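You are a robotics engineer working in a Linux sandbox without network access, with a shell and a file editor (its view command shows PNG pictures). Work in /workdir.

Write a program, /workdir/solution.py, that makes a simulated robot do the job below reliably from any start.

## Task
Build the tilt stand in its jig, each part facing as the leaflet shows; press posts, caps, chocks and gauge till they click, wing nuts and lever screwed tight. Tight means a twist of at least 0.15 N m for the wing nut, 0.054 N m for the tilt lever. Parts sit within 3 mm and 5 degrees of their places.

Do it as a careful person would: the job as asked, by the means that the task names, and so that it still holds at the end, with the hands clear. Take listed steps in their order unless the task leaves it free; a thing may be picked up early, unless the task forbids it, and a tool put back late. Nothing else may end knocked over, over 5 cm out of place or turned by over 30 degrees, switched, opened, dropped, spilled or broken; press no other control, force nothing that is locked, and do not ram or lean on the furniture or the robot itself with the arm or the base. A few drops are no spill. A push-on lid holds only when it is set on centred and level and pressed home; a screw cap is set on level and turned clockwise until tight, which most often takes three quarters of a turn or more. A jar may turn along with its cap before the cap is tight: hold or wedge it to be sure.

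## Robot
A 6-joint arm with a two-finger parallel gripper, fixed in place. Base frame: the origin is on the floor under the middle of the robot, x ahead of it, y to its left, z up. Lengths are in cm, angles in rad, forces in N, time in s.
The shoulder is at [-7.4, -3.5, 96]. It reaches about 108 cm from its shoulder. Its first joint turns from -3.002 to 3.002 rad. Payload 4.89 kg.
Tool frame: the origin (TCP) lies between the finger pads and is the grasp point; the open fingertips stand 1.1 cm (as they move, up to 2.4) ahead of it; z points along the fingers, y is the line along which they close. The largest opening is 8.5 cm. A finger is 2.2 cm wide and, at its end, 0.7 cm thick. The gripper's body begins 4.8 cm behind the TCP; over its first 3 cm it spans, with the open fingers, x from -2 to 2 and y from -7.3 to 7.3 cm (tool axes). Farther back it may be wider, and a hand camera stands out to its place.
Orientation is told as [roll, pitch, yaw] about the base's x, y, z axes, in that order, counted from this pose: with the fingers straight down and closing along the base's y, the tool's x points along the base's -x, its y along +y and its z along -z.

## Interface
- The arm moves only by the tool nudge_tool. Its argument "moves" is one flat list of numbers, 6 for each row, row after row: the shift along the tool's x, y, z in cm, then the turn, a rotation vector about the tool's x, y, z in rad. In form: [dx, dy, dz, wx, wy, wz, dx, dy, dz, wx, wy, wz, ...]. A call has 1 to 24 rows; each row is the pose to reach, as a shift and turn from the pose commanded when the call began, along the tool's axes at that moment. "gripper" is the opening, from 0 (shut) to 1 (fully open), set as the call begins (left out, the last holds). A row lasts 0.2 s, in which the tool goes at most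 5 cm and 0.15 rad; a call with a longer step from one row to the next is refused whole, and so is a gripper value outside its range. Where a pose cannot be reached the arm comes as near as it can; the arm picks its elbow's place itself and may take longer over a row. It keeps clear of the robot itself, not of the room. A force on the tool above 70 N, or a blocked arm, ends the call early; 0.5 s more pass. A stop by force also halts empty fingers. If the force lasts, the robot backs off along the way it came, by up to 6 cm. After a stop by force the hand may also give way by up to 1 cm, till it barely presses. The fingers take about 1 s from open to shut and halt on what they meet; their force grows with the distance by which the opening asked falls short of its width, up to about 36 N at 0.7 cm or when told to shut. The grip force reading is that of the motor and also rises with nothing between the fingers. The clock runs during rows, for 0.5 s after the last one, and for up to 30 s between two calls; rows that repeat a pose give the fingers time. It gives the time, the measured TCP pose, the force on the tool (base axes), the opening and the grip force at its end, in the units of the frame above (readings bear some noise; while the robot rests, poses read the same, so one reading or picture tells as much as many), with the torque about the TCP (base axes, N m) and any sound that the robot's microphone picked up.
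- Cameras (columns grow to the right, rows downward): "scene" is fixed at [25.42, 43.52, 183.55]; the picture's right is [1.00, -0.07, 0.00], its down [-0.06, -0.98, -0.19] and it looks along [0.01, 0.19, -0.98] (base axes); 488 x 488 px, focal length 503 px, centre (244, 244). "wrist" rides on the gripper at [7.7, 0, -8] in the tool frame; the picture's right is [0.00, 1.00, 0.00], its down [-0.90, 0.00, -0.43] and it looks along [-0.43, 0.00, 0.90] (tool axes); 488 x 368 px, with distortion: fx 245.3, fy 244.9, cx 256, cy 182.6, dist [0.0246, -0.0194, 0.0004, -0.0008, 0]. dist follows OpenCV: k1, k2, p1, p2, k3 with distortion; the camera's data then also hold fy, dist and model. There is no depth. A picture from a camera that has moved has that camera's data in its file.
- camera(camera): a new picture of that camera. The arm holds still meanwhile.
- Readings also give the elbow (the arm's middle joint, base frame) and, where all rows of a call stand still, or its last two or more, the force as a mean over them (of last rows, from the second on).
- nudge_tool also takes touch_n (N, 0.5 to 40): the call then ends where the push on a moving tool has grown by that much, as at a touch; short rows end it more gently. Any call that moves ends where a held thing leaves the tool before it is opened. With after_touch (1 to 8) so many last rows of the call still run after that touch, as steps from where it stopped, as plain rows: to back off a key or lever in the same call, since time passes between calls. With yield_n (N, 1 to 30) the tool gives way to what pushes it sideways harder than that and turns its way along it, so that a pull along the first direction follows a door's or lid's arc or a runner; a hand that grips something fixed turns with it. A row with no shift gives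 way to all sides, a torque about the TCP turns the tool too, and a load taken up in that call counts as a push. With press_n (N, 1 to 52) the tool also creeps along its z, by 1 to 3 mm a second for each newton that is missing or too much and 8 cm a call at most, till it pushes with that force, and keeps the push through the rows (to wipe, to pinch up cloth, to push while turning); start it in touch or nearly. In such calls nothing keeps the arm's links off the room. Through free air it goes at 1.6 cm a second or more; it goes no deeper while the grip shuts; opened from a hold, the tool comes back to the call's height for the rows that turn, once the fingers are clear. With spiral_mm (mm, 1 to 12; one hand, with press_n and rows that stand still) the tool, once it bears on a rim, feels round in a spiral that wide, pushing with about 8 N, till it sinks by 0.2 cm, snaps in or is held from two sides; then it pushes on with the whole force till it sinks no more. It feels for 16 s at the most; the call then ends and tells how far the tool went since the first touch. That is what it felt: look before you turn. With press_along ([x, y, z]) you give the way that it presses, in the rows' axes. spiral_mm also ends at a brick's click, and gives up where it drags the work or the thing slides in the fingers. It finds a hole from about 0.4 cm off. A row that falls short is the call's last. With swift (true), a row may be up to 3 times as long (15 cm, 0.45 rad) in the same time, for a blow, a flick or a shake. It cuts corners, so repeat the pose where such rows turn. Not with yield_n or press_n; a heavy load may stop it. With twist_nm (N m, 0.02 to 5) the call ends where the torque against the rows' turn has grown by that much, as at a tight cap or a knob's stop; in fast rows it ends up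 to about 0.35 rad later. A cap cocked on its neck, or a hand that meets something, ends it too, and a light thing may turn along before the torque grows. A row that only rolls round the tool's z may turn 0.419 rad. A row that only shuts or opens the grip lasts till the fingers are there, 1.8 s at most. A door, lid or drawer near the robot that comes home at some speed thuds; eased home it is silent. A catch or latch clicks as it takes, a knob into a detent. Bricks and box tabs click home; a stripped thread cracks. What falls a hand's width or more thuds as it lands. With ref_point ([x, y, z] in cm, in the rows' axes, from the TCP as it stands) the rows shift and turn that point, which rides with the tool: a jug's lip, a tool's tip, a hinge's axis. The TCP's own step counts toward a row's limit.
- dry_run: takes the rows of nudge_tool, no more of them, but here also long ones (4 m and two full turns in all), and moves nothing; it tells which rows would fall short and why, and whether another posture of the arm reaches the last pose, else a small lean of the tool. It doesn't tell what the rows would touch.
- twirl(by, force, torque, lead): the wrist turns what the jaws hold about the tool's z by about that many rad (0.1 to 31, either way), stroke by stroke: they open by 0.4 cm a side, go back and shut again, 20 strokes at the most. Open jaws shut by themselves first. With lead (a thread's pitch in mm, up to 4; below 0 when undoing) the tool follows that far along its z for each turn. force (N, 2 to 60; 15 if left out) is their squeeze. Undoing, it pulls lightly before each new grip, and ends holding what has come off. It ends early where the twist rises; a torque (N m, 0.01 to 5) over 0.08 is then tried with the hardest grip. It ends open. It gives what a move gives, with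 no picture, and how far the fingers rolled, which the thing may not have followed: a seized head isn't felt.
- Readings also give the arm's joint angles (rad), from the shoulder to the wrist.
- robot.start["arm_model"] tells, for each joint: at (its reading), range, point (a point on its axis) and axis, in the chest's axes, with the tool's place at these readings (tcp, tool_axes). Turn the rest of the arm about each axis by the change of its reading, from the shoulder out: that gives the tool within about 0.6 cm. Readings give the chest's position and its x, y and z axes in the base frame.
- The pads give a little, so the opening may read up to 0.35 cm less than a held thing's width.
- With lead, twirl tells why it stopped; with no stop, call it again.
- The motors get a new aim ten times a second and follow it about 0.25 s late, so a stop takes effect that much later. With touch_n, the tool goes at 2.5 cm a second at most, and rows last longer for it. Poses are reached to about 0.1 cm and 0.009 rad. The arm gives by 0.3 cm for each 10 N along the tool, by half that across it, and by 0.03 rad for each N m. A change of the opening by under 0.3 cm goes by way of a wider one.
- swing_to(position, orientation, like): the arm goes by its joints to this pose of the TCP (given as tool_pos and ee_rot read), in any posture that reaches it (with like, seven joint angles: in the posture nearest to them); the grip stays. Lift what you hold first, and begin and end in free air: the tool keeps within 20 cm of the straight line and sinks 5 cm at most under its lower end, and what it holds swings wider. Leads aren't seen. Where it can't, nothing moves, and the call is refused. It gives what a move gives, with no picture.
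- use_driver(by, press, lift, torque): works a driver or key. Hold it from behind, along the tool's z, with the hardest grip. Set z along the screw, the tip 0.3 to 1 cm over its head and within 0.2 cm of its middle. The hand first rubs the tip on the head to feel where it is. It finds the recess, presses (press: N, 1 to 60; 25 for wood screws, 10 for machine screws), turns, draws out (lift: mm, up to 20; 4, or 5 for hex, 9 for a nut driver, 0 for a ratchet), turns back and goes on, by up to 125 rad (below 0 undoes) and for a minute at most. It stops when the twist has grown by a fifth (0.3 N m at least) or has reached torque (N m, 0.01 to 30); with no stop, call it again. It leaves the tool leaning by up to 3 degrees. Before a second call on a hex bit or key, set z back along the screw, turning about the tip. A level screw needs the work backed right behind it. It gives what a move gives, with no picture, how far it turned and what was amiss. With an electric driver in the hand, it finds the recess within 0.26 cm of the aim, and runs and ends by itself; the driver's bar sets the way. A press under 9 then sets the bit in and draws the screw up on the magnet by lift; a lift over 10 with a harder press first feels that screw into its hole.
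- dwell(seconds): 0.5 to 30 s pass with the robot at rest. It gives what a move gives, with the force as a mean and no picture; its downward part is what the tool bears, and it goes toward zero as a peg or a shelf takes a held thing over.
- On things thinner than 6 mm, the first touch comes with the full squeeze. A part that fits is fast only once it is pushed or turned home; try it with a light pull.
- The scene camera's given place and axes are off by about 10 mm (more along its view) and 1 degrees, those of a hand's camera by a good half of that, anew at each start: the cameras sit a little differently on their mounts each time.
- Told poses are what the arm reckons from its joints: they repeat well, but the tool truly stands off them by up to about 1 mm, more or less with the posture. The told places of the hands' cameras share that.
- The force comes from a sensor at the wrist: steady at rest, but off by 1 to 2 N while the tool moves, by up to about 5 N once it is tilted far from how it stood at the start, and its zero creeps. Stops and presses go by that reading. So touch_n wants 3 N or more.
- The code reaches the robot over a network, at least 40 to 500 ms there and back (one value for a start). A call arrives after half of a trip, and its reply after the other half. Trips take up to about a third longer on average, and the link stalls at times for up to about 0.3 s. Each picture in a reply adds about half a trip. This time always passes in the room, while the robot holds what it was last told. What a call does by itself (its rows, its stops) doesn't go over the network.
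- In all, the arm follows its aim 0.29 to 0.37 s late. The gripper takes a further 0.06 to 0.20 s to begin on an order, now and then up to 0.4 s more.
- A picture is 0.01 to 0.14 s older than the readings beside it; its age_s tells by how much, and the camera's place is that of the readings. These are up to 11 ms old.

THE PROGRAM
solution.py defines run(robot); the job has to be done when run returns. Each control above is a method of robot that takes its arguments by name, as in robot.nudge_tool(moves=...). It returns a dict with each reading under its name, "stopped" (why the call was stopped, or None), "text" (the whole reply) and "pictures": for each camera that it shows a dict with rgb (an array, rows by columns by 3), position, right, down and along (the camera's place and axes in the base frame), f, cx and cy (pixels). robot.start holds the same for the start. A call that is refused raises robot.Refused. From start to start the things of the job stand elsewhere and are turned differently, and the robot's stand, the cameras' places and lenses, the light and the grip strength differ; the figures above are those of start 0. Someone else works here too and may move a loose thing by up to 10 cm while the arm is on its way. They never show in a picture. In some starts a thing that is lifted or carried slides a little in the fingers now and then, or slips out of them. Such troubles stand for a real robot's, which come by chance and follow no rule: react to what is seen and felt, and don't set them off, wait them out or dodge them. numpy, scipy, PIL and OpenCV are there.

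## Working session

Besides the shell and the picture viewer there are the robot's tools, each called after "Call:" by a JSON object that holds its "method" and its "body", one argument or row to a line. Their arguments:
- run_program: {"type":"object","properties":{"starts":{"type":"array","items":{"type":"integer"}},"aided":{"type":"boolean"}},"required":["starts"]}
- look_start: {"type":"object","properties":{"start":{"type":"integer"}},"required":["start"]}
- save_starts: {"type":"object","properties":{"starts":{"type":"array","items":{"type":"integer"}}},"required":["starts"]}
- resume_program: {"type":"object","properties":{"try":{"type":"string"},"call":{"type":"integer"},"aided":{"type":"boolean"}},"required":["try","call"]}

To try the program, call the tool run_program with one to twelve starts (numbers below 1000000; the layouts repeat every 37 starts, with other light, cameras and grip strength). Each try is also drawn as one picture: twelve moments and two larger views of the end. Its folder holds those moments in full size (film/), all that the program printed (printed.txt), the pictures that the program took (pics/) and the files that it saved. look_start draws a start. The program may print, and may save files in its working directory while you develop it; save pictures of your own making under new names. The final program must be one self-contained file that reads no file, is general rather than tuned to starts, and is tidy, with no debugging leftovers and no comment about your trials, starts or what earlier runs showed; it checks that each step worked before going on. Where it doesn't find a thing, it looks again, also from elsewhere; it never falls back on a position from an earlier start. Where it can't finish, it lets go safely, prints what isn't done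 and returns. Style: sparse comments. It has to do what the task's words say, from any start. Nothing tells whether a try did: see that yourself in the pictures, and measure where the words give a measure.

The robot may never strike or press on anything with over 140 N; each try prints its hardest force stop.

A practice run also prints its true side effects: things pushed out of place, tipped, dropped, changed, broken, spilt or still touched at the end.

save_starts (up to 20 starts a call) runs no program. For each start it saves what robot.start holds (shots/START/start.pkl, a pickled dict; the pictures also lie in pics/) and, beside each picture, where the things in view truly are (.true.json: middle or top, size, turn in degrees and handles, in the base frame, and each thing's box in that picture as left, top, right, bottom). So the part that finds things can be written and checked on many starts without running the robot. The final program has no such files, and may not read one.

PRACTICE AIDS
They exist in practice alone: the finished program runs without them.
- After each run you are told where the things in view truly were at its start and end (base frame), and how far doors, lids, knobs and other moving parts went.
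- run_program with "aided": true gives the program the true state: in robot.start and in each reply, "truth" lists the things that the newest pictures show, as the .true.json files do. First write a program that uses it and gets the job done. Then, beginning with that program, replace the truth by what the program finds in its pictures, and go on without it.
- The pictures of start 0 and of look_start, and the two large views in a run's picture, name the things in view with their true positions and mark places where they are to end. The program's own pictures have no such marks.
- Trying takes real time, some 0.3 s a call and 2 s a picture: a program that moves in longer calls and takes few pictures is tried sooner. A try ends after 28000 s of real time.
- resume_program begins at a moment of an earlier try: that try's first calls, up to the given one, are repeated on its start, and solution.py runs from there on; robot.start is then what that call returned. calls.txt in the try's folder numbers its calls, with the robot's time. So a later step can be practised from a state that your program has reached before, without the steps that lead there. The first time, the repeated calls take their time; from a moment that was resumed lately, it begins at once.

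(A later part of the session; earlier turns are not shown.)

```bash
cd /workdir && cat src/f_fit.py src/g_bench.py
```

```text
# ---------------------------------------------------------------- poses from pictures

FREE = np.array([1, 1, 1, 0.5, 0.5, 0.5])
FLAT = np.array([1, 1, 0.003, 0.001, 0.001, 0.5])


def about(T, centre, x):
    """T moved by the twist x, given in the outer axes about the point centre of its own frame."""
    c = apply(T, centre)
    return pose(c + x[:3], rot(x[3:])) @ pose(-c) @ T


def in_reach(shape, T, others):
    c = apply(T, shape.centre)
    return [(s, To) for s, To in others if norm(apply(To, s.centre) - c) < s.radius + shape.radius + 12]


def refine(shape, T, views, others, sigma=FREE, reaches=(5, 4, 3, 2, 1.5, 1.5), axes=np.eye(3), colour=None, pivot=None):
    """Fits a pose to the edges in the views, or to the outline of a colour.

    sigma tells how far the pose may stray from T along the axes, and about them at the pivot.
    """
    x, pivot = np.zeros(6), shape.centre if pivot is None else pivot
    frame = np.kron(np.eye(2), axes)
    prior = frame @ np.diag(np.asarray(sigma, float) ** -2) @ frame.T
    for reach in reaches:
        now = about(T, pivot, x)
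        H, g = prior.copy(), -prior @ x
        for view in views:
            e = Edges(view, shape, now, reach, others, view.stencil(colour) if colour else None)
            A, w = e.by_object(pivot) @ np.kron(np.eye(2), now[:3, :3].T), 4 * e.pull(0.3 + reach / (1.5 if colour else 3))
            if colour:
                w *= e.outline & (shape.tags[e.idx] != 'steel')
            H += A.T @ (A * w[:, None])
            g += A.T @ (w * e.offset)
        x = x + np.linalg.solve(H, g)
    return about(T, pivot, x)


def evidence(shape, T, views, others):
    """The length of edge that the views confirm at that pose, and the length that they should show."""
    edges = [Edges(view, shape, T, 2.5, others) for view in views]
    return (sum((e.weight * e.strength * np.exp(-0.5 * (e.offset / 0.75) ** 2)).sum() for e in edges),
            sum(e.weight.sum() for e in edges) + 1e-6)


def gap(shape, T, others, least=3.0):
    """The least distance between a shape and the others, negative where they overlap."""
    c = apply(T, shape.centre)
    for other, To in others:
        if norm(c - apply(To, other.centre)) < shape.radius + other.radius + least:
            between = inv(To) @ T
            for a, b, M in ((shape, other, between), (other, shape, inv(between))):
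                points = apply(M, a.hull)
                points = points[(abs(points - b.centre) < b.hi - b.centre + max(least, 0)).all(1)]
                if len(points):
                    least = min(least, b.depth(points).min())
    return least


@functools.lru_cache(None)
def attitudes(kind):
    """Rotations that cover the ways a part can lie, each look once."""
    k = np.arange(130) + 0.5
    z = 1 - k / 65
    ups = np.vstack([EZ, EX, EY, -EZ, -EX, -EY, np.c_[np.cos(2.4 * k), np.sin(2.4 * k), 0 * k] * np.sqrt(1 - z * z)[:, None] + np.outer(z, EZ)])
    if kind in ROUND:
        ups = np.c_[np.hypot(ups[:, 0], ups[:, 1]), 0 * ups[:, 0], ups[:, 2]]
    kept = []
    for up in ups[ups[:, 2] > (0.93 if kind == 'platform' else -2)]:
        if all(up @ R @ other < 0.975 for other in kept for R in LOOKALIKE[kind]):
            kept.append(up)
    yaws = np.arange(0, 2 * PI, PI / (30 if kind == 'platform' else 15))
    return np.array([rz(yaw) @ (turn_to(up, EZ) if up[2] > -0.99 else HALF_TURNS[2]) for up in kept for yaw in yaws])


def guesses(kind, centre, views, fixed, count, spread=5):
    """Rough poses around centre whose edges run along those of the pictures, the best first."""
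    shape, turns = SHAPES[kind], attitudes(kind)
    size, bins = 12, 8
    cell = shape.radius / (size - 2)
    pick = np.linspace(0, len(shape.point) - 1, min(len(shape.point), 400)).astype(int)
    shifts = np.stack(np.meshgrid(*[np.arange(-spread, spread + 1.0)] * 3), -1).reshape(-1, 3)
    shifts = shifts[np.linalg.norm(shifts, axis=1) <= spread]
    total = np.zeros((len(turns), len(shifts)), np.float32)
    for view in views:
        distance = norm(centre - view.eye)
        R = turn_to(view.T[:3, 2], unit(centre - view.eye)) @ view.T[:3, :3]
        ticks = np.arange(-2 * (size + spread), 2 * (size + spread) + 1) * cell / 2
        uv = view.pixel(centre + np.stack(np.meshgrid(ticks, ticks), -1) @ R[:, :2].T)
        blur = max(0.5, 0.3 * cell * view.f[0] / distance)
        source = view.colour(kind)[..., None] * 0.7 if kind in HUES else view.tone * np.float32([1.5, 1.5, 1])
        patch = sample(cv2.GaussianBlur(source, (0, 0), blur), uv).reshape(len(ticks), len(ticks), -1)
        gy, gx = np.gradient(patch, axis=(0, 1))
        xx, xy, yy = (gx * gx).sum(2), (gx * gy).sum(2), (gy * gy).sum(2)
        strong = (xx + yy) / (xx + yy + 0.035 ** 2)
        facing = np.arctan2(2 * xy, xx - yy) / 2
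        usable = view.sees(uv)
        if kind not in HUES:
            usable &= sample(seams(view, fixed), uv) < 0.3
        answer = np.array([cv2.GaussianBlur((strong * np.cos(facing - b * PI / bins) ** 6 - 0.16) * usable, (0, 0), 0.9)[::2, ::2]
                           for b in range(bins)], np.float32)
        windows = np.lib.stride_tricks.sliding_window_view(answer, (2 * spread + 1,) * 2, (1, 2)).reshape(-1, (2 * spread + 1) ** 2)
        local = (R.T @ turns).astype(np.float32).transpose(0, 2, 1)
        p, t, n, m = (a[pick].astype(np.float32) @ local for a in (shape.point - shape.centre, shape.tangent, shape.n, shape.m))
        p[..., 2] += distance
        a, b = (p * n).sum(-1) < 0, (p * m).sum(-1) < 0
        o, i = np.nonzero(((a != b) | (a & ~shape.smooth[pick] & (kind not in HUES))) & (shape.tags[pick] != 'steel'))
        p, t = p[o, i], t[o, i]
        col, row = np.clip(np.round(p[:, :2] * distance / p[:, 2:] / cell).astype(int) + size, 0, 2 * size).T
        way = np.round(np.arctan2(t[:, 0], -t[:, 1]) * bins / PI).astype(int) % bins
        weight = shape.length[pick][i] * np.hypot(t[:, 0], t[:, 1])
        templates = sparse.csr_matrix((weight.astype(np.float32), (o, (way * (2 * size + 1) + row) * (2 * size + 1) + col)), (len(turns), len(windows)))
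        col, row = np.round(shifts @ R[:, :2]).astype(int).T + spread
        total += (templates @ windows)[:, row * (2 * spread + 1) + col]
    found = []
    best = total.argmax(1)
    square = abs(turns[:, 2]).max(1) > 0.999
    order = np.argsort(-total.max(1))
    for o in np.r_[order[square[order]][:count // 2], order[:40 * count]]:
        T = pose(centre + shifts[best[o]] * cell - turns[o] @ shape.centre, turns[o])
        if all(not alike(kind, T, other, 2.5 * cell, 0.4) for other in found):
            found.append(T)
            if len(found) == count:
                break
    return found


def seams(view, fixed):
    """A picture of the edges of things that are known already."""
    mask = np.zeros((view.h, view.w), np.float32)
    for shape, T in fixed:
        e = Edges(view, shape, T, 0)
        for uv, along in zip(e.uv, e.normal[:, ::-1] * (-2.5, 2.5)):
            cv2.line(mask, np.round(uv - along).astype(int), np.round(uv + along).astype(int), 1, 2)
    return mask


def alike(kind, A, B, shift, turn):
    centre = SHAPES[kind].centre
    if norm(apply(A, centre) - apply(B, centre)) > shift:
        return False
    if kind in ROUND:
        return max(A[:3, 2] @ B[:3, :3] @ R[:, 2] for R in LOOKALIKE[kind]) > np.cos(turn)
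    return max(np.trace(A[:3, :3].T @ B[:3, :3] @ R) for R in LOOKALIKE[kind]) > 1 + 2 * np.cos(turn)


def outline_match(kind, T, views, others):
    """How well the part's outline at that pose covers the patch of its colour, between 0 and 1."""
    shape = SHAPES[kind]
    both = either = 1e-6
    for view in views:
        drawn = view.cover([([s for s in shape.solids if s.tag != 'steel'], T)])
        rows, cols = np.nonzero(cv2.dilate(drawn.astype(np.uint8), np.ones((13, 13), np.uint8)) & view.free)
        if len(rows):
            seen, drawn = view.colour(kind)[rows, cols], drawn[rows, cols]
            both += (seen * drawn).sum()
            either += np.maximum(seen, drawn).sum()
    return both / either


def rested(kind, T, others):
    """The pose turned flat onto the nearest face and lowered onto what is below; None if it lies askew."""
    shape = SHAPES[kind]
    axis = np.argmax(abs(T[2, :3]))
    if abs(T[2, axis]) < np.cos(0.17) or (axis != 2 and kind in ROUND):
        return None
    T = about(T, shape.centre, np.r_[0, 0, 0, rotvec(turn_to(T[:3, axis] * np.sign(T[2, axis]), EZ))])
    low = apply(T, shape.corners)[:, 2].min()
    floor = min((TABLE, 0, BASE_TOP, AXLE + DECK), key=lambda z: abs(z - low))
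    return shifted(T, EZ * (floor - low)) if abs(floor - low) < 0.35 else None


def merit(kind, T, views, others):
    """How well a pose explains the views and obeys gravity; also the share of its edges that is seen."""
    shape = SHAPES[kind]
    found, due = evidence(shape, T, views, others)
    value = found - 0.3 * due
    if kind in HUES:
        value += due * (outline_match(kind, T, views, others) - 0.8)
    clear = gap(shape, T, others)
    astray = max(0, clear - 0.12, -clear - (0.6 if kind in ROUND else 0.12))
    return value - abs(value) * min(astray, 0.8), found / due


def locate(kind, centre, views, others, count=10, spread=5):
    """The best pose of a part near centre: (merit, share of edges seen, pose)."""
    shape = SHAPES[kind]
    others = in_reach(shape, pose(centre), others)
    results, tried = [], []
    for T in guesses(kind, centre, views, others, count, spread):
        if kind in HUES:
            T = refine(shape, T, views, (), reaches=(14, 10, 7, 5, 3) if shape.radius > 3 else (5, 3), colour=kind)
        else:
            T = refine(shape, T, views, (), reaches=(6, 4, 3) if shape.radius > 2.5 else (3,))
        if any(alike(kind, T, other, 0.1, 0.04) for other in tried):
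            continue
        tried.append(T)
        T = refine(shape, T, views, others, reaches=(3, 2, 2))
        results.append((*merit(kind, T, views, others), T))
    results.sort(key=lambda r: -r[0])
    best = max((polish(kind, T, views, others) for _, _, T in results[:3]), key=lambda r: r[0])
    if 0.4 < best[1] < 0.7 and kind in ('lever', 'post'):
        # a shiny stem shows false edges along its highlights
        for end, way in itertools.product((0.5, shape.hi[2] - 1), np.arange(8) * PI / 4):
            T = about(best[2], EZ * end, np.r_[0, 0, 0, best[2][:3, :3] @ rz(way) @ EX * 0.11])
            results.append(polish(kind, T, views, others))
    return max([best] + results[len(tried):], key=lambda r: r[0])


def polish(kind, T, views, others):
    shape = SHAPES[kind]
    T = refine(shape, T, views, others, reaches=(2, 2, 1.5, 1.5))
    best = (*merit(kind, T, views, others), T)
    flat = rested(kind, T, others)
    if flat is not None:
        flat = refine(shape, flat, views, others, FLAT, (3, 2, 1.5, 1.5))
        value, share = merit(kind, flat, views, others)
        if value > best[0] - 0.1 * abs(best[0]):
            return max(value, best[0]), share, flat
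    return best


def laid_true(kind, T):
    """The pose of a round part, spun so that its y axis is level; a washer's upper face counts as its top."""
    if kind == 'washer' and T[2, 2] < 0:
        T = T @ pose(2 * SHAPES[kind].centre, HALF_TURNS[2])
    return T @ pose(R=rz(np.arctan2(T[2, 1], T[2, 0]))) if tilt_of(T) > 0.02 else T


def spots(x, y, z):
    return np.array(list(itertools.product(*map(np.atleast_1d, (x, y, z)))), float)


def seam(x, y, z, normal):
    return 'seam', spots(x, y, z), (-0.22 * EZ, 0.22 * EZ), normal, 0.17


# what tells look-alike poses apart: points on a mark, steps to plain surface beside it, the face's normal
# and the contrast to expect
RUN, DOT = np.linspace(-1, 1, 15), np.array([-0.07, 0, 0.07])
MARKS = {
    'cap': [('hole', spots(DOT, np.r_[DOT - 1, DOT + 1], 0), (-0.48 * EY, 0.48 * EY), -EZ, 0.45)]
           + [seam(s * 0.69, 1.4 * RUN, 0.71, s * EX) for s in SIDES],
    'gauge': [('display', spots(1.2 * RUN, -0.99, (2.0, 2.3)), (-1.45 * EZ,), -EY, 0.7),
              ('slot', spots(0.9 * RUN, DOT, 0), (-0.7 * EY, 0.7 * EY), -EZ, 0.35)]
             + [seam(1.5 * RUN, s * 0.99, 0.8, s * EY) for s in SIDES] + [seam(s * 1.89, 0.7 * RUN, 0.8, s * EX) for s in SIDES],
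    'post': [('hole', spots(DOT, DOT, 0), (-0.47 * EX, 0.47 * EX), -EZ, 0.45)],
}
GAUGE_TONE = np.array([[1.3, 0, 0]])


def mark_odds(mark, T, view, others):
    """The log odds from one view that a mark is where the pose has it."""
    name, points, steps, normal, contrast = mark
    points, steps, normal = apply(T, points), np.array(steps) @ T[:3, :3].T, T[:3, :3] @ normal
    layer = 0 if name == 'display' else 2

    def read(p):
        shown = view.sees(view.pixel(p))
        for shape, To in others:
            shown &= shape.entry(apply(inv(To), view.eye), apply(inv(To), p + 0.15 * normal), -0.05) > 1
        return sample(view.tone, view.pixel(p))[shown] - view.tint if shown.mean() > 0.6 else None

    frontal = unit(view.eye - points.mean(0)) @ normal
    readings = []
    for shift in np.outer((-0.08, 0, 0.08), unit(steps[0])) if frontal > 0.2 else ():
        on, *beside = (read(points + shift + step) for step in [0, *steps])
        beside = [GAUGE_TONE if b is None and name == 'display' else b for b in beside]
        if on is not None and all(b is not None for b in beside):
            lower = np.array([b.mean(0) - on.mean(0) for b in beside])
            readings.append((norm(lower.mean(0)) if name == 'slot' else lower[:, layer].min(), max(b[:, layer].std() for b in beside)))
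    if not readings:
        return 0.0
    seen, grain = max(readings)
    odds = contrast * (seen - contrast / 2) / (0.2 * contrast + 0.6 * grain) ** 2
    # on an upright face a seam is lost among highlights
    trust = {'seam': max(normal[2], 0.1), 'slot': 0.5}.get(name, 1)
    return np.clip(odds, -3, 5) * trust * min(1, 3 * (frontal - 0.15))


def facing(kind, T, views, others):
    """The look-alike of a pose whose holes, seam and display are where the views show them, and its lead in log odds."""
    if kind not in MARKS:
        return T, np.inf
    centre, others = SHAPES[kind].centre, in_reach(SHAPES[kind], T, others)
    options = [T @ pose(centre - R @ centre, R) for R in LOOKALIKE[kind]]
    scores = [0.7 * U[2, 2] + sum(mark_odds(mark, U, view, others) for view in views for mark in MARKS[kind]) for U in options]
    best = int(np.argmax(scores))
    rivals = [s for s, U in zip(scores, options) if (inv(U) @ options[best])[2, 2] < 0.9 or (kind == 'gauge' and U is not options[best])]
    return options[best], scores[best] - max(rivals)


# ---------------------------------------------------------------- what lies where

class Part:
    def __init__(self, kind):
        self.kind, self.shape = kind, SHAPES[kind]
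        self.T = None
        self.held = self.fitted = False
        self.setbacks = self.moves = 0
        self.failed_grips = []

    @property
    def centre(self):
        return apply(self.T, self.shape.centre)


def ground(x, y):
    board = (abs(x) < BOARD_X[1]) & (y > BOARD_Y[0]) & (y < BOARD_Y[1])
    return np.where((abs(x) < 11.6) & (abs(y) < 8.4), BASE_TOP, np.where(board, 0.0, TABLE))


def greyness(view):
    """How much each pixel looks like steel or black plastic with a sharp edge near by, between 0 and 1."""
    red, yellow, light = cv2.split(view.tone - view.tint)
    warm = red + yellow
    usual = cv2.medianBlur(np.clip(128 + 50 * light, 0, 255).astype(np.uint8), 41).astype(np.float32) / 50 - 2.56
    grey = np.maximum(np.exp(-((warm - 0.45) / 0.22) ** 2), np.clip(3 * (abs(light - usual) - 0.4), 0, 1))
    gy, gx = np.gradient(cv2.merge([1.5 * warm, light]), axis=(0, 1))
    sharp = cv2.dilate((gx ** 2 + gy ** 2).sum(2), np.ones((7, 7), np.uint8))
    return grey * sharp / (sharp + 0.08 ** 2)


class Bench:
    """The jig, the leaflet and the parts, as last seen."""

    CELL = 0.25

    def __init__(self):
        self.base = HERE
        self.leaflet = pose((0, 24, TABLE), rot(EX * LEAFLET_LEAN))
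        self.parts = [Part(kind) for kind in KIT]
        self.suspects = []
        self.grid = np.stack(np.meshgrid(np.arange(-52, 52, self.CELL), np.arange(-18.5, 32, self.CELL), [0]), -1)[:, :, 0]

    def things(self, *without):
        return ([(TABLE_TOP, HERE), (BOARD, HERE), (BASE, self.base), (HOLDERS, HERE), (LEAFLET, self.leaflet), (WALLS, HERE)]
                + [(p.shape, p.T) for p in self.parts if p.T is not None and not p.held and p not in without])

    def missing(self):
        return [p for p in self.parts if p.T is None]

    def loose(self, kind=None):
        return [p for p in self.parts if kind in (p.kind, None) and p.T is not None and not p.held and not p.fitted]

    def in_the_way(self, part):
        """Whether the part lies on the base or on the platform."""
        return part.T is not None and part.kind != 'platform' and BASE_TOP <= self.surface(part.centre)[2] < part.centre[2]

    def surface(self, points):
        """The points brought down onto the table, the board, the base or the platform's deck."""
        height = ground(points[..., 0], points[..., 1])
        platform = self.parts[0]
        if platform.T is not None and not platform.held:
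            deck = apply(inv(platform.T), points) * (1, 1, 0) + EZ * DECK
            height = np.where(platform.shape.solids[0].depth(deck) < 0.01, apply(platform.T, deck)[..., 2], height)
        return points * (1, 1, 0) + np.multiply.outer(height, EZ)

    def find_leaflet(self, views):
        across = np.arange(-20, 21, 2.0)
        sheet = np.array([(x, y, 0) for x in across for y in (0.5, 2, 4, 7)] + [(x, y, 0) for x in (-20.5, 20.5) for y in range(1, 14)])
        beside = np.array([(x, -1.2, 0) for x in across] + [(x, y, 0) for x in (-22, 22) for y in range(1, 14)])
        shifts = np.stack(np.meshgrid(np.arange(-14, 14.1), np.arange(18, 34, 0.7), [TABLE]), -1).reshape(-1, 1, 3)
        whites = []
        for view in views:
            red, yellow, light = cv2.split(view.tone - view.tint)
            whites.append(cv2.GaussianBlur(((abs(red + yellow - 0.48) < 0.2) & (light > -0.2) & view.free).astype(np.float32), (0, 0), 2))
        best = (-np.inf, None)
        for yaw in np.arange(-0.28, 0.29, 0.04):
            R = rz(yaw) @ rot(EX * LEAFLET_LEAN)
            score = sum(sign * sample(white, view.pixel(points @ R.T + shifts), cv2.BORDER_CONSTANT).mean(1)
                        for view, white in zip(views, whites) for sign, points in ((1, sheet), (-1, beside)))
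            if score.max() > best[0]:
                best = (score.max(), pose(shifts[score.argmax(), 0], R))
        self.leaflet = best[1]

    def votes(self, views, layers, height, blur):
        """A map of the bench: how far the views agree that something of the layer stands there."""
        total, count = 0, 0
        known = [([s for s in shape.solids if s.tag not in ('table', 'board', 'base', 'plate')], T) for shape, T in self.things() if shape is not WALLS]
        known += [(LEAFLET.solids, shifted(self.leaflet, (x, -1, 0))) for x in (-1.5, 1.5)]
        shadows = [(p.shape.solids[:1], shifted(p.T, (x, -0.3, -p.T[2, 3] - 0.5))) for p in self.loose('platform') for x in (-0.5, 0.5)]
        decks = [(p.shape.solids[:1], p.T) for p in self.parts[:1] if p.T is not None and not p.held]
        floor = self.surface(self.grid)
        points, on_deck = floor + EZ * height, floor[..., 2] > BASE_TOP
        for view, layer in zip(views, layers):
            free = view.free & ~view.cover(known, 2) & view.cover([(TABLE_TOP.solids, HERE)], 1)
            uv, weight = view.pixel(points), np.minimum(1, (30 / np.linalg.norm(points - view.eye, axis=2)) ** 3)
            for usable, where in ((free & ~view.cover(decks + shadows, 2), ~on_deck), (free & ~ndimage.binary_dilation(~view.cover(decks), iterations=3), on_deck)):
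                total = total + where * weight * sample((layer * usable).astype(np.float32), uv, cv2.BORDER_CONSTANT)
                count = count + where * weight * sample(usable.astype(np.float32), uv, cv2.BORDER_CONSTANT)
        return cv2.GaussianBlur(total / (count + 0.6), (0, 0), blur / self.CELL)

    def peaks(self, votes, least, apart):
        rows, cols = np.nonzero((votes == ndimage.maximum_filter(votes, int(2 * apart / self.CELL) + 1)) & (votes > least))
        order = np.argsort(-votes[rows, cols])
        return self.surface(self.grid[rows[order], cols[order]])

    def viewing(self, views, point, most=4):
        """The nearest views that show a point."""
        def shows(view):
            uv = view.pixel(point + np.vstack([np.eye(3), -np.eye(3)]))
            return view.sees(uv, 6).sum() >= 5 and not any(
                shape.entry(apply(inv(T), view.eye), apply(inv(T), point[None] + EZ))[0] < 1 for shape, T in self.things()[:5])
        return sorted(filter(shows, views), key=lambda v: norm(v.eye - point))[:most]

    def identify(self, spot, kinds, views, count=6):
        """The kind of part that fits best at a spot on the bench: (merit, share of edges seen, pose, kind)."""
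        results = [(-np.inf, 0, None, None)]
        for kind in kinds:
            tall = SHAPES[kind].radius > 2.5
            centre = spot + EZ * (2.0 if tall else 0.9)
            near = self.viewing(views, centre)
            if len(near) > 1:
                results.append((*locate(kind, centre, near, self.things(), count, 8 if tall else 6), kind))
        value, share, T, kind = max(results, key=lambda r: r[0])
        if 0.4 < share < 0.68 and value > 10:
            centre = apply(T, SHAPES[kind].centre)
            results.append((*locate(kind, centre, self.viewing(views, centre, 5) or near, self.things(), 2 * count), kind))
        return max(results, key=lambda r: r[0])

    def claim(self, kind, T):
        next(p for p in self.missing() if p.kind == kind).T = T

    def search(self, views):
        """Looks in the views for every part whose place is not known."""
        for kind in [p.kind for p in self.missing() if p.kind in HUES]:
            size = SHAPES[kind].radius
            votes = self.votes(views, [v.colour(kind) for v in views], 2.2 if kind == 'platform' else 0.8, size / 4)
            for spot in self.peaks(votes, 0.12, size)[:3]:
                value, share, T, _ = self.identify(spot, [kind], views)
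                if share > 0.4 and value > 0:
                    self.claim(kind, T)
                    break
        for kind, homes in HOMES.items():
            for home in homes:
                shape = SHAPES[kind]
                near = self.viewing(views, home + shape.centre)
                if len(near) > 1 and any(p.kind == kind for p in self.missing()) and not any(norm(T[:3, 3] - home) < 1 for _, T in self.things()):
                    T = refine(shape, pose(home), near, (), FLAT * (0.1, 0.1, 10, 1, 1, 0.01), (2, 2, 1.5))
                    if np.divide(*evidence(shape, T, near, self.things())) > 0.5:
                        self.claim(kind, T)
        if all(p.kind in HUES for p in self.missing()):
            return
        layers = [greyness(v) * (1 - 0.8 * seams(v, [(BOARD, HERE)])) for v in views]
        for spot in self.peaks(self.votes(views, layers, 0.6, 0.6), 0.12, 1.5)[:20]:
            kinds = {p.kind for p in self.missing()} - set(HUES)
            if not kinds or any(p.shape.depth(apply(inv(p.T), spot + EZ * 0.6)) < 0.9 for p in self.parts if p.T is not None):
                continue
            value, share, T, kind = self.identify(spot, sorted(kinds), views)
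            say('spot', spot[:2], kind, round(max(value, -99)), round(share, 2), level=2) #dbg
            if share > 0.6 and value > 30:
                self.claim(kind, T)
            elif value > 5 and all(norm(spot - other) > 3 for _, other in self.suspects):
                self.suspects.append((value, spot))

    def review(self, views, *without):
        """Forgets the loose parts that are no longer where they were, and looks for the missing ones."""
        for part in self.loose():
            if part not in without:
                near, others = self.viewing(views, part.centre), self.things(part)
                found, due = evidence(part.shape, refine(part.shape, part.T, near, others, FREE / 8, (3, 2)), near, others)
                if len(near) > 1 and due > 40 and found < 0.38 * due:
                    say('gone', part.kind, part.centre, found, due) #dbg
                    part.T = None
        if self.missing():
            self.search(views)
```

```bash
cd /workdir && cat src/h_plan.py src/i_eyes.py
```

```text
# ---------------------------------------------------------------- planning

ALONG_X, ALONG_Y, ANY_WAY = [0], [PI / 2], np.arange(6) * PI / 6
# closing directions, middle, width, half length and heights of the faces, and how good a hold they give
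GRIPS = {
    'upright': [(ALONG_X, (0, 0), 1.4, 1.4, (1.0, FORK), 0.2), (ALONG_Y, (0, 0), 2.8, 0.7, (1.0, FORK), 0)],
    'washer': [(ANY_WAY, (0, 0), 1.8, 0, (0, 0.3), 0)],
    'nut': [(ALONG_Y, (0, 0), 0.4, 1.2, (1.15, 1.9), 0.5), (ALONG_Y, (0, 0), 1.4, 0, (0, 1.0), 0),
            (ALONG_X, (0, 0), 3.2, 0.2, (1.1, 1.57), 0)] + [(ALONG_Y, (s * 1.2, 0), 0.4, 0.35, (0.9, 1.8), -0.3) for s in SIDES],
    'post': [(ANY_WAY, (0, 0), 1.29, 0, (0, 5.38), 0)],
    'platform': [(ALONG_Y, (0, 4.905), 0.57, 2.2, (DECK, 2.25), 0.5), (ALONG_X, (0, 4.905), 4.4, 0.28, (DECK, 2.25), -0.5),
                 (ALONG_Y, (0, -7.2), 0.8, 1.3, (DECK, 1.48), 0.3)],
    'cap': [(ALONG_X, (0, 0), 1.38, 1.7, (0, 1.3), 0), (ALONG_Y, (0, 0), 3.58, 0.65, (0, 1.3), 0)],
    'chock': [(ALONG_X, (0, 0), 1.6, 1.7, (0, 1.2), 0), (ALONG_Y, (0, 0), 3.5, 0.8, (0, 1.7), 0)],
    'gauge': [(ALONG_Y, (0, 0), 1.98, 1.8, (0, 2.9), 0), (ALONG_X, (0, 0), 3.78, 0.95, (0, 2.9), 0)],
    'lever': [(ANY_WAY, (0, 0), 2.22, 0, (4.9, 6.3), 0.3), (ANY_WAY, (0, 0), 0.78, 0, (1.3, 4.4), 0)],
}
RIM = Shape([box(11.6, 8.4, (0, BASE_TOP))], step=1.0)
LINK_RADIUS = 6.0


Grips = collections.namedtuple('Grips', 'pose width lean offset value shallow main')


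def grip_value(spread, bite, offset):
    return np.log(spread + 0.05) + 0.5 * min(bite, 0.8) - 2 * max(0, 0.7 - bite) - 0.3 * abs(offset)


@functools.lru_cache(None)
def grips(kind):
    """The ways to hold a part by its faces: tool poses in its frame and the facts about each."""
    poses, facts = [], []
    for row, (ways, middle, width, half, heights, worth) in enumerate(GRIPS[kind]):
        u, h = (a.ravel() for a in np.meshgrid(np.linspace(-half, half, 15), np.linspace(*heights, 25)))
        low = kind in ('washer', 'platform') and np.ptp(heights) < 0.7
        for lean in np.arange(-23, 25) * PI / 24:
            z, x = np.array([0, -np.sin(lean), -np.cos(lean)]), np.array([0, -np.cos(lean), np.sin(lean)])
            along, across = u * z[1] + h * z[2], u * x[1] + h * x[2]
            centre = across.mean()
            for offset in (0, -0.4, 0.4, -0.8, 0.8, -1.3, 1.3):
                beside = abs(across - centre - offset) < 1.0
                if not beside.any():
                    continue
                first = along[beside].min()
                for bite in np.r_[0.24:1.3:0.13, 1.5:3.0:0.35]:
                    held = beside & (along < first + bite - 0.08)
                    if bite > np.ptp(along) + 0.6:
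                        break
                    spread = np.sqrt(min(along[held].var(), 0.3) + 0.5 * across[held].var())
                    value = worth + grip_value(spread, bite, offset) - 1.5 * max(0, abs(across[held].mean() - centre - offset) - 0.4)
                    G = pose(x * (centre + offset) + z * (first + bite - reach_of_tips(width)), np.array([x, cross(z, x), z]).T)
                    for way, flip in itertools.product(ways, HALF_TURNS[:2]):
                        poses.append(pose((*middle, 0), rz(way)) @ G @ pose(R=flip))
                        facts.append((width, abs(lean), abs(offset) + abs(middle[0]), value, low or bite < 0.7, row == 0))
    return Grips(np.array(poses), *np.array(facts).T)


def pinches(part):
    """More ways to hold a part, worked out from how it lies: across its whole width, along any level line."""
    points, poses, facts = apply(part.T, part.shape.hull) - part.centre, [], []
    x, y, _ = part.T[:3, abs(part.T[2, :3]).argmin()]
    for k, lean in itertools.product(range(20), np.arange(-6, 7) * 0.13):
        R = rz(np.arctan2(y, x) + k * PI / 20) @ rot(EY * lean) @ DOWN
        p = points @ R
        lo, hi = p[:, 1].min(), p[:, 1].max()
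        faces = p[p[:, 1] < lo + 0.04, ::2], p[p[:, 1] > hi - 0.04, ::2]
        first, middle = max(face[:, 1].min() for face in faces), np.mean([face[:, 0].mean() for face in faces])
        for offset, bite in itertools.product(np.arange(-4, 5) * 0.3, np.r_[0.17:0.9:0.1, 1.1, 1.4]):
            a, b = (face[(abs(face[:, 0] - middle - offset) < 0.95) & (face[:, 1] < first + bite)] for face in faces)
            if len(a) and len(b):
                skew = norm(np.max([a.min(0) - b.max(0), b.min(0) - a.max(0), (0, 0)], 0)) / (hi - lo)
                spread = min(0.4, np.sqrt(0.25 * (a.var(0) + b.var(0)).sum()))
                edge = max(0.4, *(abs(face[:, 0].mean() - middle - offset) for face in (a, b))) - 0.4
                value = grip_value(spread, bite, offset) - 1.5 * edge - 3 * skew - 12 * abs(lean) * max(0, 0.7 - bite) - (0.5 if k % 10 else 0.2)
                tool = pose(part.centre + R @ (middle + offset, (lo + hi) / 2, first + bite - reach_of_tips(hi - lo)), R)
                for flip in HALF_TURNS[:2]:
                    poses.append(inv(part.T) @ tool @ pose(R=flip))
                    facts.append((round(hi - lo, 1), PI, abs(offset), value, bite < 0.7, False))
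    return Grips(np.array(poses), *np.array(facts).T)


def resemble(tools, T):
    return ((np.linalg.norm(tools[:, :3, 3] - T[:3, 3], axis=1) < 0.6) & (abs(tools[:, :3, 1] @ T[:3, 1]) > 0.97)
            & (tools[:, :3, 2] @ T[:3, 2] > 0.97))


def headroom(tools, widths, floor):
    """For many tool poses at once, how far the corners of the hand stay above the floor."""
    least = np.full(len(tools), -1.0)
    for width in np.unique(widths):
        pick = (widths == width) & (tools[:, 2, 2] < -0.35)
        p = tools[pick, :3, :3] @ hand(width + 0.7).corners.T + tools[pick, :3, 3:]
        least[pick] = (p[:, 2] - floor(p[:, 0], p[:, 1])).min(1)
    return least


def slant(tools):
    return np.arccos(np.clip(-tools[..., 2, 2], -1, 1))


def awkward(tools):
    return 0.4 * slant(tools) ** 2 + 1.5 * np.maximum(0, slant(tools) - 0.95)


def cramped(clearance):
    return np.where(clearance < 0.04, np.inf, 2.0 * np.maximum(0, 0.3 - clearance))


def way_out(tool):
    """The direction nearest to straight up in which open fingers slide off what they held."""
    return unit(EZ - tool[2, 1] * tool[:3, 1])


class Hold:
    """A way to hold a part, and the pose that it is to be brought to."""

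    def __init__(self, part, G, width, opening, shallow=False):
        self.part, self.G, self.width, self.opening, self.shallow = part, G, width, opening, shallow
        self.goal, self.release, self.value = None, opening, 0.0


class Planner:
    def __init__(self, kin, bench):
        self.kin, self.bench = kin, bench

    def room(self, tool, opening, others, least=3.0):
        """How far hand and arm stay from the others at that pose; negative if the arm cannot get there."""
        if not self.kin.reaches(tool, 0.7):
            return -1.0
        links = self.kin.links(tool)
        least = min([least] + [shape.depth(apply(inv(T), links)).min() - LINK_RADIUS for shape, T in others if shape.radius > 9])
        return gap(hand(opening), tool, others, least) if least > 0 else least

    def jaw_room(self, shape, T, G, width, others):
        """The cost of having the fingers round a part at pose T, and the opening with which they pass it."""
        tool = T @ G
        best = (np.inf, None)
        shut = self.room(tool, width, others, 0.3)
        if shut < 0.04 or gap(hand(width + 0.3), G, [(shape, HERE)], 0.1) < 0:
            return best
        for extra, cost in ((1.2, 0), (0.7, 0.35), (2.2, 0.05)):
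            if cost + cramped(shut) >= best[0]:
                continue
            steps = [shifted(tool, way_out(tool) * d) for d in (0, 1, 2, 3.5)]
            if all(gap(hand(width + extra), U, [(shape, T)], 0.3) > 0.2 for U in steps):
                cost += cramped(min([shut] + [gap(hand(width + extra), U, others, 0.3) for U in steps[::2]]))
                if cost < best[0] and self.kin.reaches(steps[-1], 0.3):
                    best = (cost, width + extra)
        return best

    def best_hold(self, part, g, hopes, finish, tries=250):
        """Goes through the grips in the order of their promise; finish gives the cost and goal for setting down."""
        tools, others = part.T @ g.pose, self.bench.things(part)
        best, top, queue = None, -np.inf, hopes.copy()
        while tries and queue.max() > top + 0.05:
            i = queue.argmax()
            queue[i] = -np.inf
            if not self.kin.reaches(tools[i], 0.7):
                continue
            tries -= 1
            cost, opening = self.jaw_room(part.shape, part.T, g.pose[i], g.width[i], others)
            if hopes[i] - cost > top:
                hold = Hold(part, g.pose[i], g.width[i], opening, g.shallow[i])
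                cost += finish(hold)
                if hopes[i] - cost > top:
                    best, top = hold, hopes[i] - cost
                    hold.value = top
            if cost == np.inf:
                queue -= 0.15 * resemble(tools, tools[i])
        return best

    def promise(self, part, g):
        tools = part.T @ g.pose
        failed = sum(resemble(tools, T) for T in part.failed_grips)
        return np.where(headroom(tools, g.width, ground) > 0, g.value - awkward(tools) - 0.7 * failed, -np.inf)

    def seat_cost(self, hold, goals):
        """Picks the goal, among those that look alike, at which the hand has most room."""
        others, best = self.bench.things(hold.part), np.inf
        for goal in sorted(goals, key=lambda T: abs(self.kin.roll(T @ hold.G))):
            cost, opening = self.jaw_room(hold.part.shape, goal, hold.G, hold.width, others)
            if cost < best:
                best, hold.goal, hold.release = cost, goal, opening
            if best < 0.1:
                break
        return best

    def for_fitting(self, part, goals, most_lean):
        """A hold with which the part can go straight to one of the goals; with no lean, one that can screw it on."""
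        g = grips(part.kind)
        allowed = (g.lean <= most_lean + 0.01) & ((g.offset == 0) & (g.main > 0) | (most_lean > 0))
        hopes = np.where(allowed, self.promise(part, g) - (0.8 + 2 * g.shallow) * g.lean - 0.5 * g.offset, -np.inf)
        return self.best_hold(part, g, hopes, lambda hold: self.seat_cost(hold, goals))

    def free_spots(self, part, near):
        """Places on the board with room round them, the best first."""
        others = self.bench.things(part)[2:] + [(RIM, HERE)]
        spots = np.stack(np.meshgrid(np.arange(-30, 31, 2.0), np.arange(-10, 15.1, 2), [0.4]), -1).reshape(-1, 3)
        free = np.min([shape.depth(apply(inv(T), spots + EZ * z)) for shape, T in others for z in (0, 1.6)], 0)
        far = np.linalg.norm((spots - self.kin.origin)[:, :2], axis=1)
        cost = 1.5 * np.maximum(0, 6 - free) + 0.02 * np.linalg.norm(spots - near, axis=1) + 0.3 * np.maximum(0, far - 80)
        return spots[[i for i in np.argsort(cost) if free[i] > 2][:12]] * (1, 1, 0)

    def spot_cost(self, hold, stance, spots):
        """Picks where and how turned the part is set down in that stance."""
        shape = hold.part.shape
        others = self.bench.things(hold.part)[2:] + [(RIM, HERE)]
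        flat = [(BOARD, HERE), (TABLE_TOP, HERE)]
        for spot in spots:
            goals = [pose(spot, rz(yaw)) @ stance for yaw in np.arange(16) * PI / 8]
            for goal in sorted(goals, key=lambda T: self.strain(T @ hold.G))[:8]:
                if gap(shape, goal, others) > 1.2 and self.room(goal @ hold.G, hold.width + 2, others) > 0.6:
                    cost, hold.release = self.jaw_room(shape, goal, hold.G, hold.width, flat)
                    hold.goal = goal
                    if self.room(goal @ hold.G, hold.width, flat, 0.1) > 0:
                        return cost
        return np.inf

    def strain(self, tool):
        """How awkward a pose is for the arm."""
        q, spare = self.kin.solve(tool)
        knuckle = self.kin.links(tool)[2, 2]
        return 0.1 * abs(q[5]) + 0.5 * abs(q[4] - PI / 2) + 0.2 * max(0, 5 - spare) + 0.15 * max(0, 14 - knuckle)

    def for_setting_down(self, part, g, hopes, turn):
        """A hold with which the part can be set down on a free spot, turned about level axes as given."""
        stance = pose(-turn @ part.shape.centre * (1, 1, 0) - EZ * (part.shape.corners @ turn[2]).min(), turn)
        tools = stance @ g.pose
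        clear = headroom(tools, g.width, lambda x, y: 0)
        hopes = np.where((clear > 0) & (abs(tools[:, 2, 1]) < 0.3), hopes - awkward(tools), -np.inf)
        spots = self.free_spots(part, part.centre)
        return self.best_hold(part, g, hopes, lambda hold: self.spot_cost(hold, stance, spots), 150)

    def for_righting(self, part):
        """A hold that brings the part to a free spot, nearer to upright if that can be done.

        A squat part may be let go aslant, and drops onto its foot.
        """
        tilt, squat = tilt_of(part.T), part.kind in ('nut', 'cap', 'chock')
        leans = [(0.22, 0.4), (0.42, 0.9), (0.56, 1.5)] * squat + [(PI / 2, 2)] * (tilt > 1.9)
        stances = [(np.eye(3), 0)] + [(rot(axis * lean), cost) for lean, cost in leans for axis in (EX, -EX, EY, -EY)]
        if tilt > 0.2:
            stances.append((part.T[:3, :3], 2.5 + 2 * part.moves + 5 * self.at_ease(part)))
        g = grips(part.kind)
        if squat or part.kind == 'gauge':
            g = Grips(*map(np.concatenate, zip(g, pinches(part))))
        hopes = self.promise(part, g)
        g, hopes, best = Grips(*(a[hopes > -np.inf] for a in g)), hopes[hopes > -np.inf], None
        for turn, cost in stances:
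            if len(hopes) and (best is None or hopes.max() - cost > best.value):
                hold = self.for_setting_down(part, g, hopes - cost, turn)
                if hold and (best is None or hold.value > best.value):
                    best = hold
        return best

    def at_ease(self, part):
        """Whether the part lies about as well as it would on a free spot."""
        return (norm((part.centre - self.kin.origin)[:2]) < 82 and ground(*part.centre[:2]) == 0
                and gap(part.shape, part.T, self.bench.things(part)[3:] + [(RIM, HERE)]) > 2)

    def viewpoint(self, target, distance, yaw, tilt, opening=8.5):
        """A free pose from which the wrist camera faces the target, looking towards yaw, as near as can be."""
        outward = cross(unit((target - self.kin.origin) * (1, 1, 0)), EZ)
        options = itertools.product(np.arange(0, 0.9, 0.07), (0, -0.3, 0.3, -0.6, 0.6), (0, 3, 7))
        for lean, turn, back in sorted(options, key=lambda o: o[0] + 0.5 * abs(o[1]) + 0.05 * o[2]):
            R = rot(outward * lean) @ rz(yaw + turn) @ rot(EX * tilt) @ rz(PI / 2) @ DOWN
            tool = pose(target - R @ (CAMERA_AT + CAMERA_AXIS * (distance + back)), R)
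            if self.kin.reaches(tool, 1.5, 0.15) and self.room(tool, opening, self.bench.things()) > 1.5:
                return tool
        return None

    def raised(self, tool, height):
        """The pose lifted to that height, and drawn in as far as the arm's reach demands."""
        tool = shifted(tool, EZ * max(0, height - tool[2, 3]))
        inward = unit((self.kin.origin - tool[:3, 3]) * (1, 1, 0))
        return shifted(tool, inward * 1.3 * max(0, 0.8 - self.kin.solve(tool)[1]))

    def clearance(self, tool, openings, hold=None):
        """How far the hand, at any of the openings, and its load stay from everything else."""
        others, least = self.bench.things(), 1.5
        for opening in openings:
            least = gap(hand(opening), tool, others, least)
        return gap(hold.part.shape, tool @ inv(hold.G), others, least) if hold else least

    def route(self, start, goal, openings, hold=None):
        """Waypoints from start to goal that keep hand and load clear, as low as that allows."""
        need = np.clip(min(self.clearance(U, openings, hold) for U in (start, goal)) - 0.05, 0.6, 1.4)
        for height in [-np.inf] + list(min(start[2, 3], goal[2, 3]) + np.arange(2, 24, 2.5)):
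            ends = self.raised(start, height), self.raised(goal, height)
            if all(self.clearance(U, openings, hold) >= (need if height < 0 else 1.4) for U in self.kin.path(*ends, 1.2, 0.15)):
                break
        return [U for U, end in zip(ends, (start, goal)) if norm((U - end)[:3, 3]) > 0.3] + [goal]


# ---------------------------------------------------------------- looking

class Stuck(Exception):
    """A step that cannot be done."""


# where the camera looks on the bench: x, y, distance, the way it faces and its tilt
STATIONS = ([(x, 3, 28, 1.4, -0.15) for x in (32, 10, -12, -36)] + [(x, y, 28, 0, 0) for x, y in ((-34, 4), (-14, -4), (10, 8), (34, 0))]
            + [(x, 3, 28, -1.7, -0.15) for x in (36, 14, -8, -30)])


class Eyes:
    """Moves the hand about and keeps the bench up to date from its camera."""

    def __init__(self, robot):
        self.arm = Arm(robot)
        self.lens, self.bench = Lens(), Bench()
        self.plan = Planner(self.arm.kin, self.bench)
        self.hold = self.board_height = None

    def go(self, goal, opening=None):
        """Travels through free air; tells whether it got there."""
        arm, plan = self.arm, self.plan
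        step = 1.5 if self.hold and self.hold.part.kind == 'platform' else 4.0
        for _ in range(3):
            arm.aim = start = arm.T
            end = arm.opening if opening is None else opening
            openings = np.linspace(arm.opening, end, int(abs(end - arm.opening) / 2 + 1.9))
            while len(openings) > 1 and start[2, 3] < 25 and plan.clearance(start, openings) < 0.6:
                start = plan.raised(start, start[2, 3] + 1.5)
            if start is not arm.aim:
                arm.move(start, hold=1)
            if arm.move(*plan.route(start, goal, openings, self.hold), step=step, fast=not self.hold, hold=1, jaw=opening):
                return True
            if self.hold and not self.holding():
                return False
            arm.move(plan.raised(arm.T, arm.T[2, 3] + 3))
        return False

    def holding(self):
        return self.arm.opening > max(self.hold.width - 0.45, 0.2)

    def snap(self):
        view = self.arm.view()
        if self.hold:
            view.load = [(self.hold.part.shape.solids, view.tool @ inv(self.hold.G))]
        self.lens.place(view)
        view.hide_hand()
        return view

    def look(self, target, aims):
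        """Pictures of the target from those of the (distance, yaw, tilt) that the arm can get to."""
        tools = [self.plan.viewpoint(np.asarray(target, float), *aim) for aim in aims]
        tools = sorted((T for T in tools if T is not None), key=self.arm.kin.roll, reverse=bool(self.arm.kin.roll(self.arm.T) > 0))
        return [self.snap() for tool in tools if self.go(tool, 8.5)]

    def tour(self, stations):
        return [view for x, y, *aim in stations for view in self.look((x, y, 0), [aim])]

    def find_jig(self):
        """Finds the board in the scene, then measures it and the wrist camera against each other."""
        for part in self.bench.loose():
            part.T = None
        for _ in range(3):
            scene = self.arm.view('scene')
            _, rough = spot_board([scene], [scene.eye + scene.T[:3, 2] * d for d in range(80, 141, 4)], np.arange(90) * PI / 45, 36)
            self.arm.reframe(rough)
            self.lens = Lens()
            views = self.tour([(0, 1, 42, 0, -0.25)] + STATIONS)
            for view in views:
                view.hide_hand(20)
            _, rough = spot_board(views, [EZ * z for z in np.arange(-8, 8.1, 0.7)], np.arange(-0.1, 0.11, 0.02), 7)
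            jig, share = self.lens.calibrate(views, rough)
            if share > 0.35:
                self.adopt(jig, views)
                self.bench.find_leaflet(views)
                self.bench.search(views)
                self.board_height = self.board_height or self.arm.frame[2, 3] + self.sound_base()
                self.adopt(pose(EZ * (self.board_height - self.arm.frame[2, 3])), views)
                self.adopt(self.lens.calibrate(views, HERE, height_known=True)[0], views)
                return
        raise Stuck('the jig is not found')

    def adopt(self, jig, views):
        jig = level(jig)
        self.arm.reframe(jig)
        self.lens.offset = self.lens.offset @ jig[:3, :3]
        for view, slack in zip(views, self.lens.slacks):
            view.told, view.tool = inv(jig) @ view.told, inv(jig) @ view.tool
            self.lens.place(view, slack)
            view.hide_hand()

    def sound_base(self):
        """By how much the base stands higher than the pictures make out, felt with the fingertips."""
        arm = self.arm
        for x, y in ((0, 0), (-3, 2), (3, 2)):
            tool = arm.kin.with_roll(np.array([x, y, BASE_TOP + reach_of_tips(0)]), -EZ, 0)
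            if self.plan.room(shifted(tool, EZ), 0, self.bench.things()) > 0.9 and self.go(shifted(tool, EZ * 0.8), 0):
                arm.move(shifted(tool, -EZ * 0.5), step=0.1, touch_n=3)
                say('sound', arm.T[2, 3] - tool[2, 3], arm.force) #dbg
                arm.press(5, 4)
                rise = arm.T[2, 3] - tool[2, 3]
                say('sound', rise, arm.force) #dbg
                arm.move(shifted(tool, EZ * 2))
                if abs(rise) < 0.4:
                    return rise
        return 0.0

    def circle(self, centre, radius=2.0, along=None, phase=0.0):
        """Close pictures of a place from three sides: evenly spread, or along a direction and square to it."""
        outward = centre - self.arm.kin.origin
        x, y, _ = outward if along is None else along * np.sign(along @ outward)
        spread, tilt = (2.1, 0.05) if along is None else (PI / 2, 0.22)
        return self.look(centre, [(16.5 + radius, np.arctan2(y, x) - PI / 2 + phase + turn, tilt) for turn in (-spread, 0, spread)])

    def inspect(self, part):
        """Measures a loose part from close by, from more sides if in doubt; tells whether it is there."""
        kind, shape, others = part.kind, part.shape, self.bench.things(part)
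        longest = [axis for axis in part.T[:3, np.argsort(shape.lo - shape.hi)].T if abs(axis[2]) < 0.8][0]
        along = longest if kind in ('cap', 'gauge') or kind == 'post' and abs(part.T[2, 2]) < 0.8 else None
        views = self.circle(part.centre, shape.radius, along, 0.3 * np.sin(2.0 * part.setbacks))
        for again in (False, True):
            views += self.circle(part.centre, shape.radius, phase=0.8) if again else []
            best = polish(kind, refine(shape, part.T, views, others, reaches=(5, 3)), views, others)
            if best[1] < 0.72 and len(views) > 1:
                best = max(best, locate(kind, part.centre, views, others), key=lambda r: r[0])
            there = best[1] > 0.52 and best[0] > 15
            part.T, lead = facing(kind, best[2], views, others) if there else (None, 0)
            say('inspect', kind, round(best[0]), round(best[1], 2), lead, *((part.centre, tilt_of(part.T)) if there else ())) #dbg
            if not there or lead > 2.5 and best[1] > 0.6:
                break
        if there:
            x, y, z = apply(part.T, shape.corners).T
            part.T = shifted(laid_true(kind, part.T) if kind in ROUND else part.T, EZ * np.clip((np.minimum(ground(x, y), 0) - z).max(), 0, 0.1))
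        self.bench.review(views, part)
        return there

    def hunt(self, kind):
        """Looks for the missing parts of a kind: at doubtful spots, all over the bench, and again from other places."""
        bench = self.bench

        def lacking():
            return any(p.kind == kind for p in bench.missing())

        for stations in ([], STATIONS, [(x + 8 * np.sign(x), y + 5 * side, 24, yaw, tilt) for side in SIDES for x, y, _, yaw, tilt in STATIONS]):
            if lacking(): say('HUNT', kind, len(stations), len(bench.suspects), level=0) #dbg
            if stations and lacking():
                bench.review(self.tour(stations))
            for _ in range(4):
                if lacking() and bench.suspects:
                    bench.suspects.sort(key=lambda s: s[0])
                    bench.review(self.circle(bench.suspects.pop()[1] + EZ))
        if not bench.loose(kind):
            raise Stuck(f'no {kind} is found')
```

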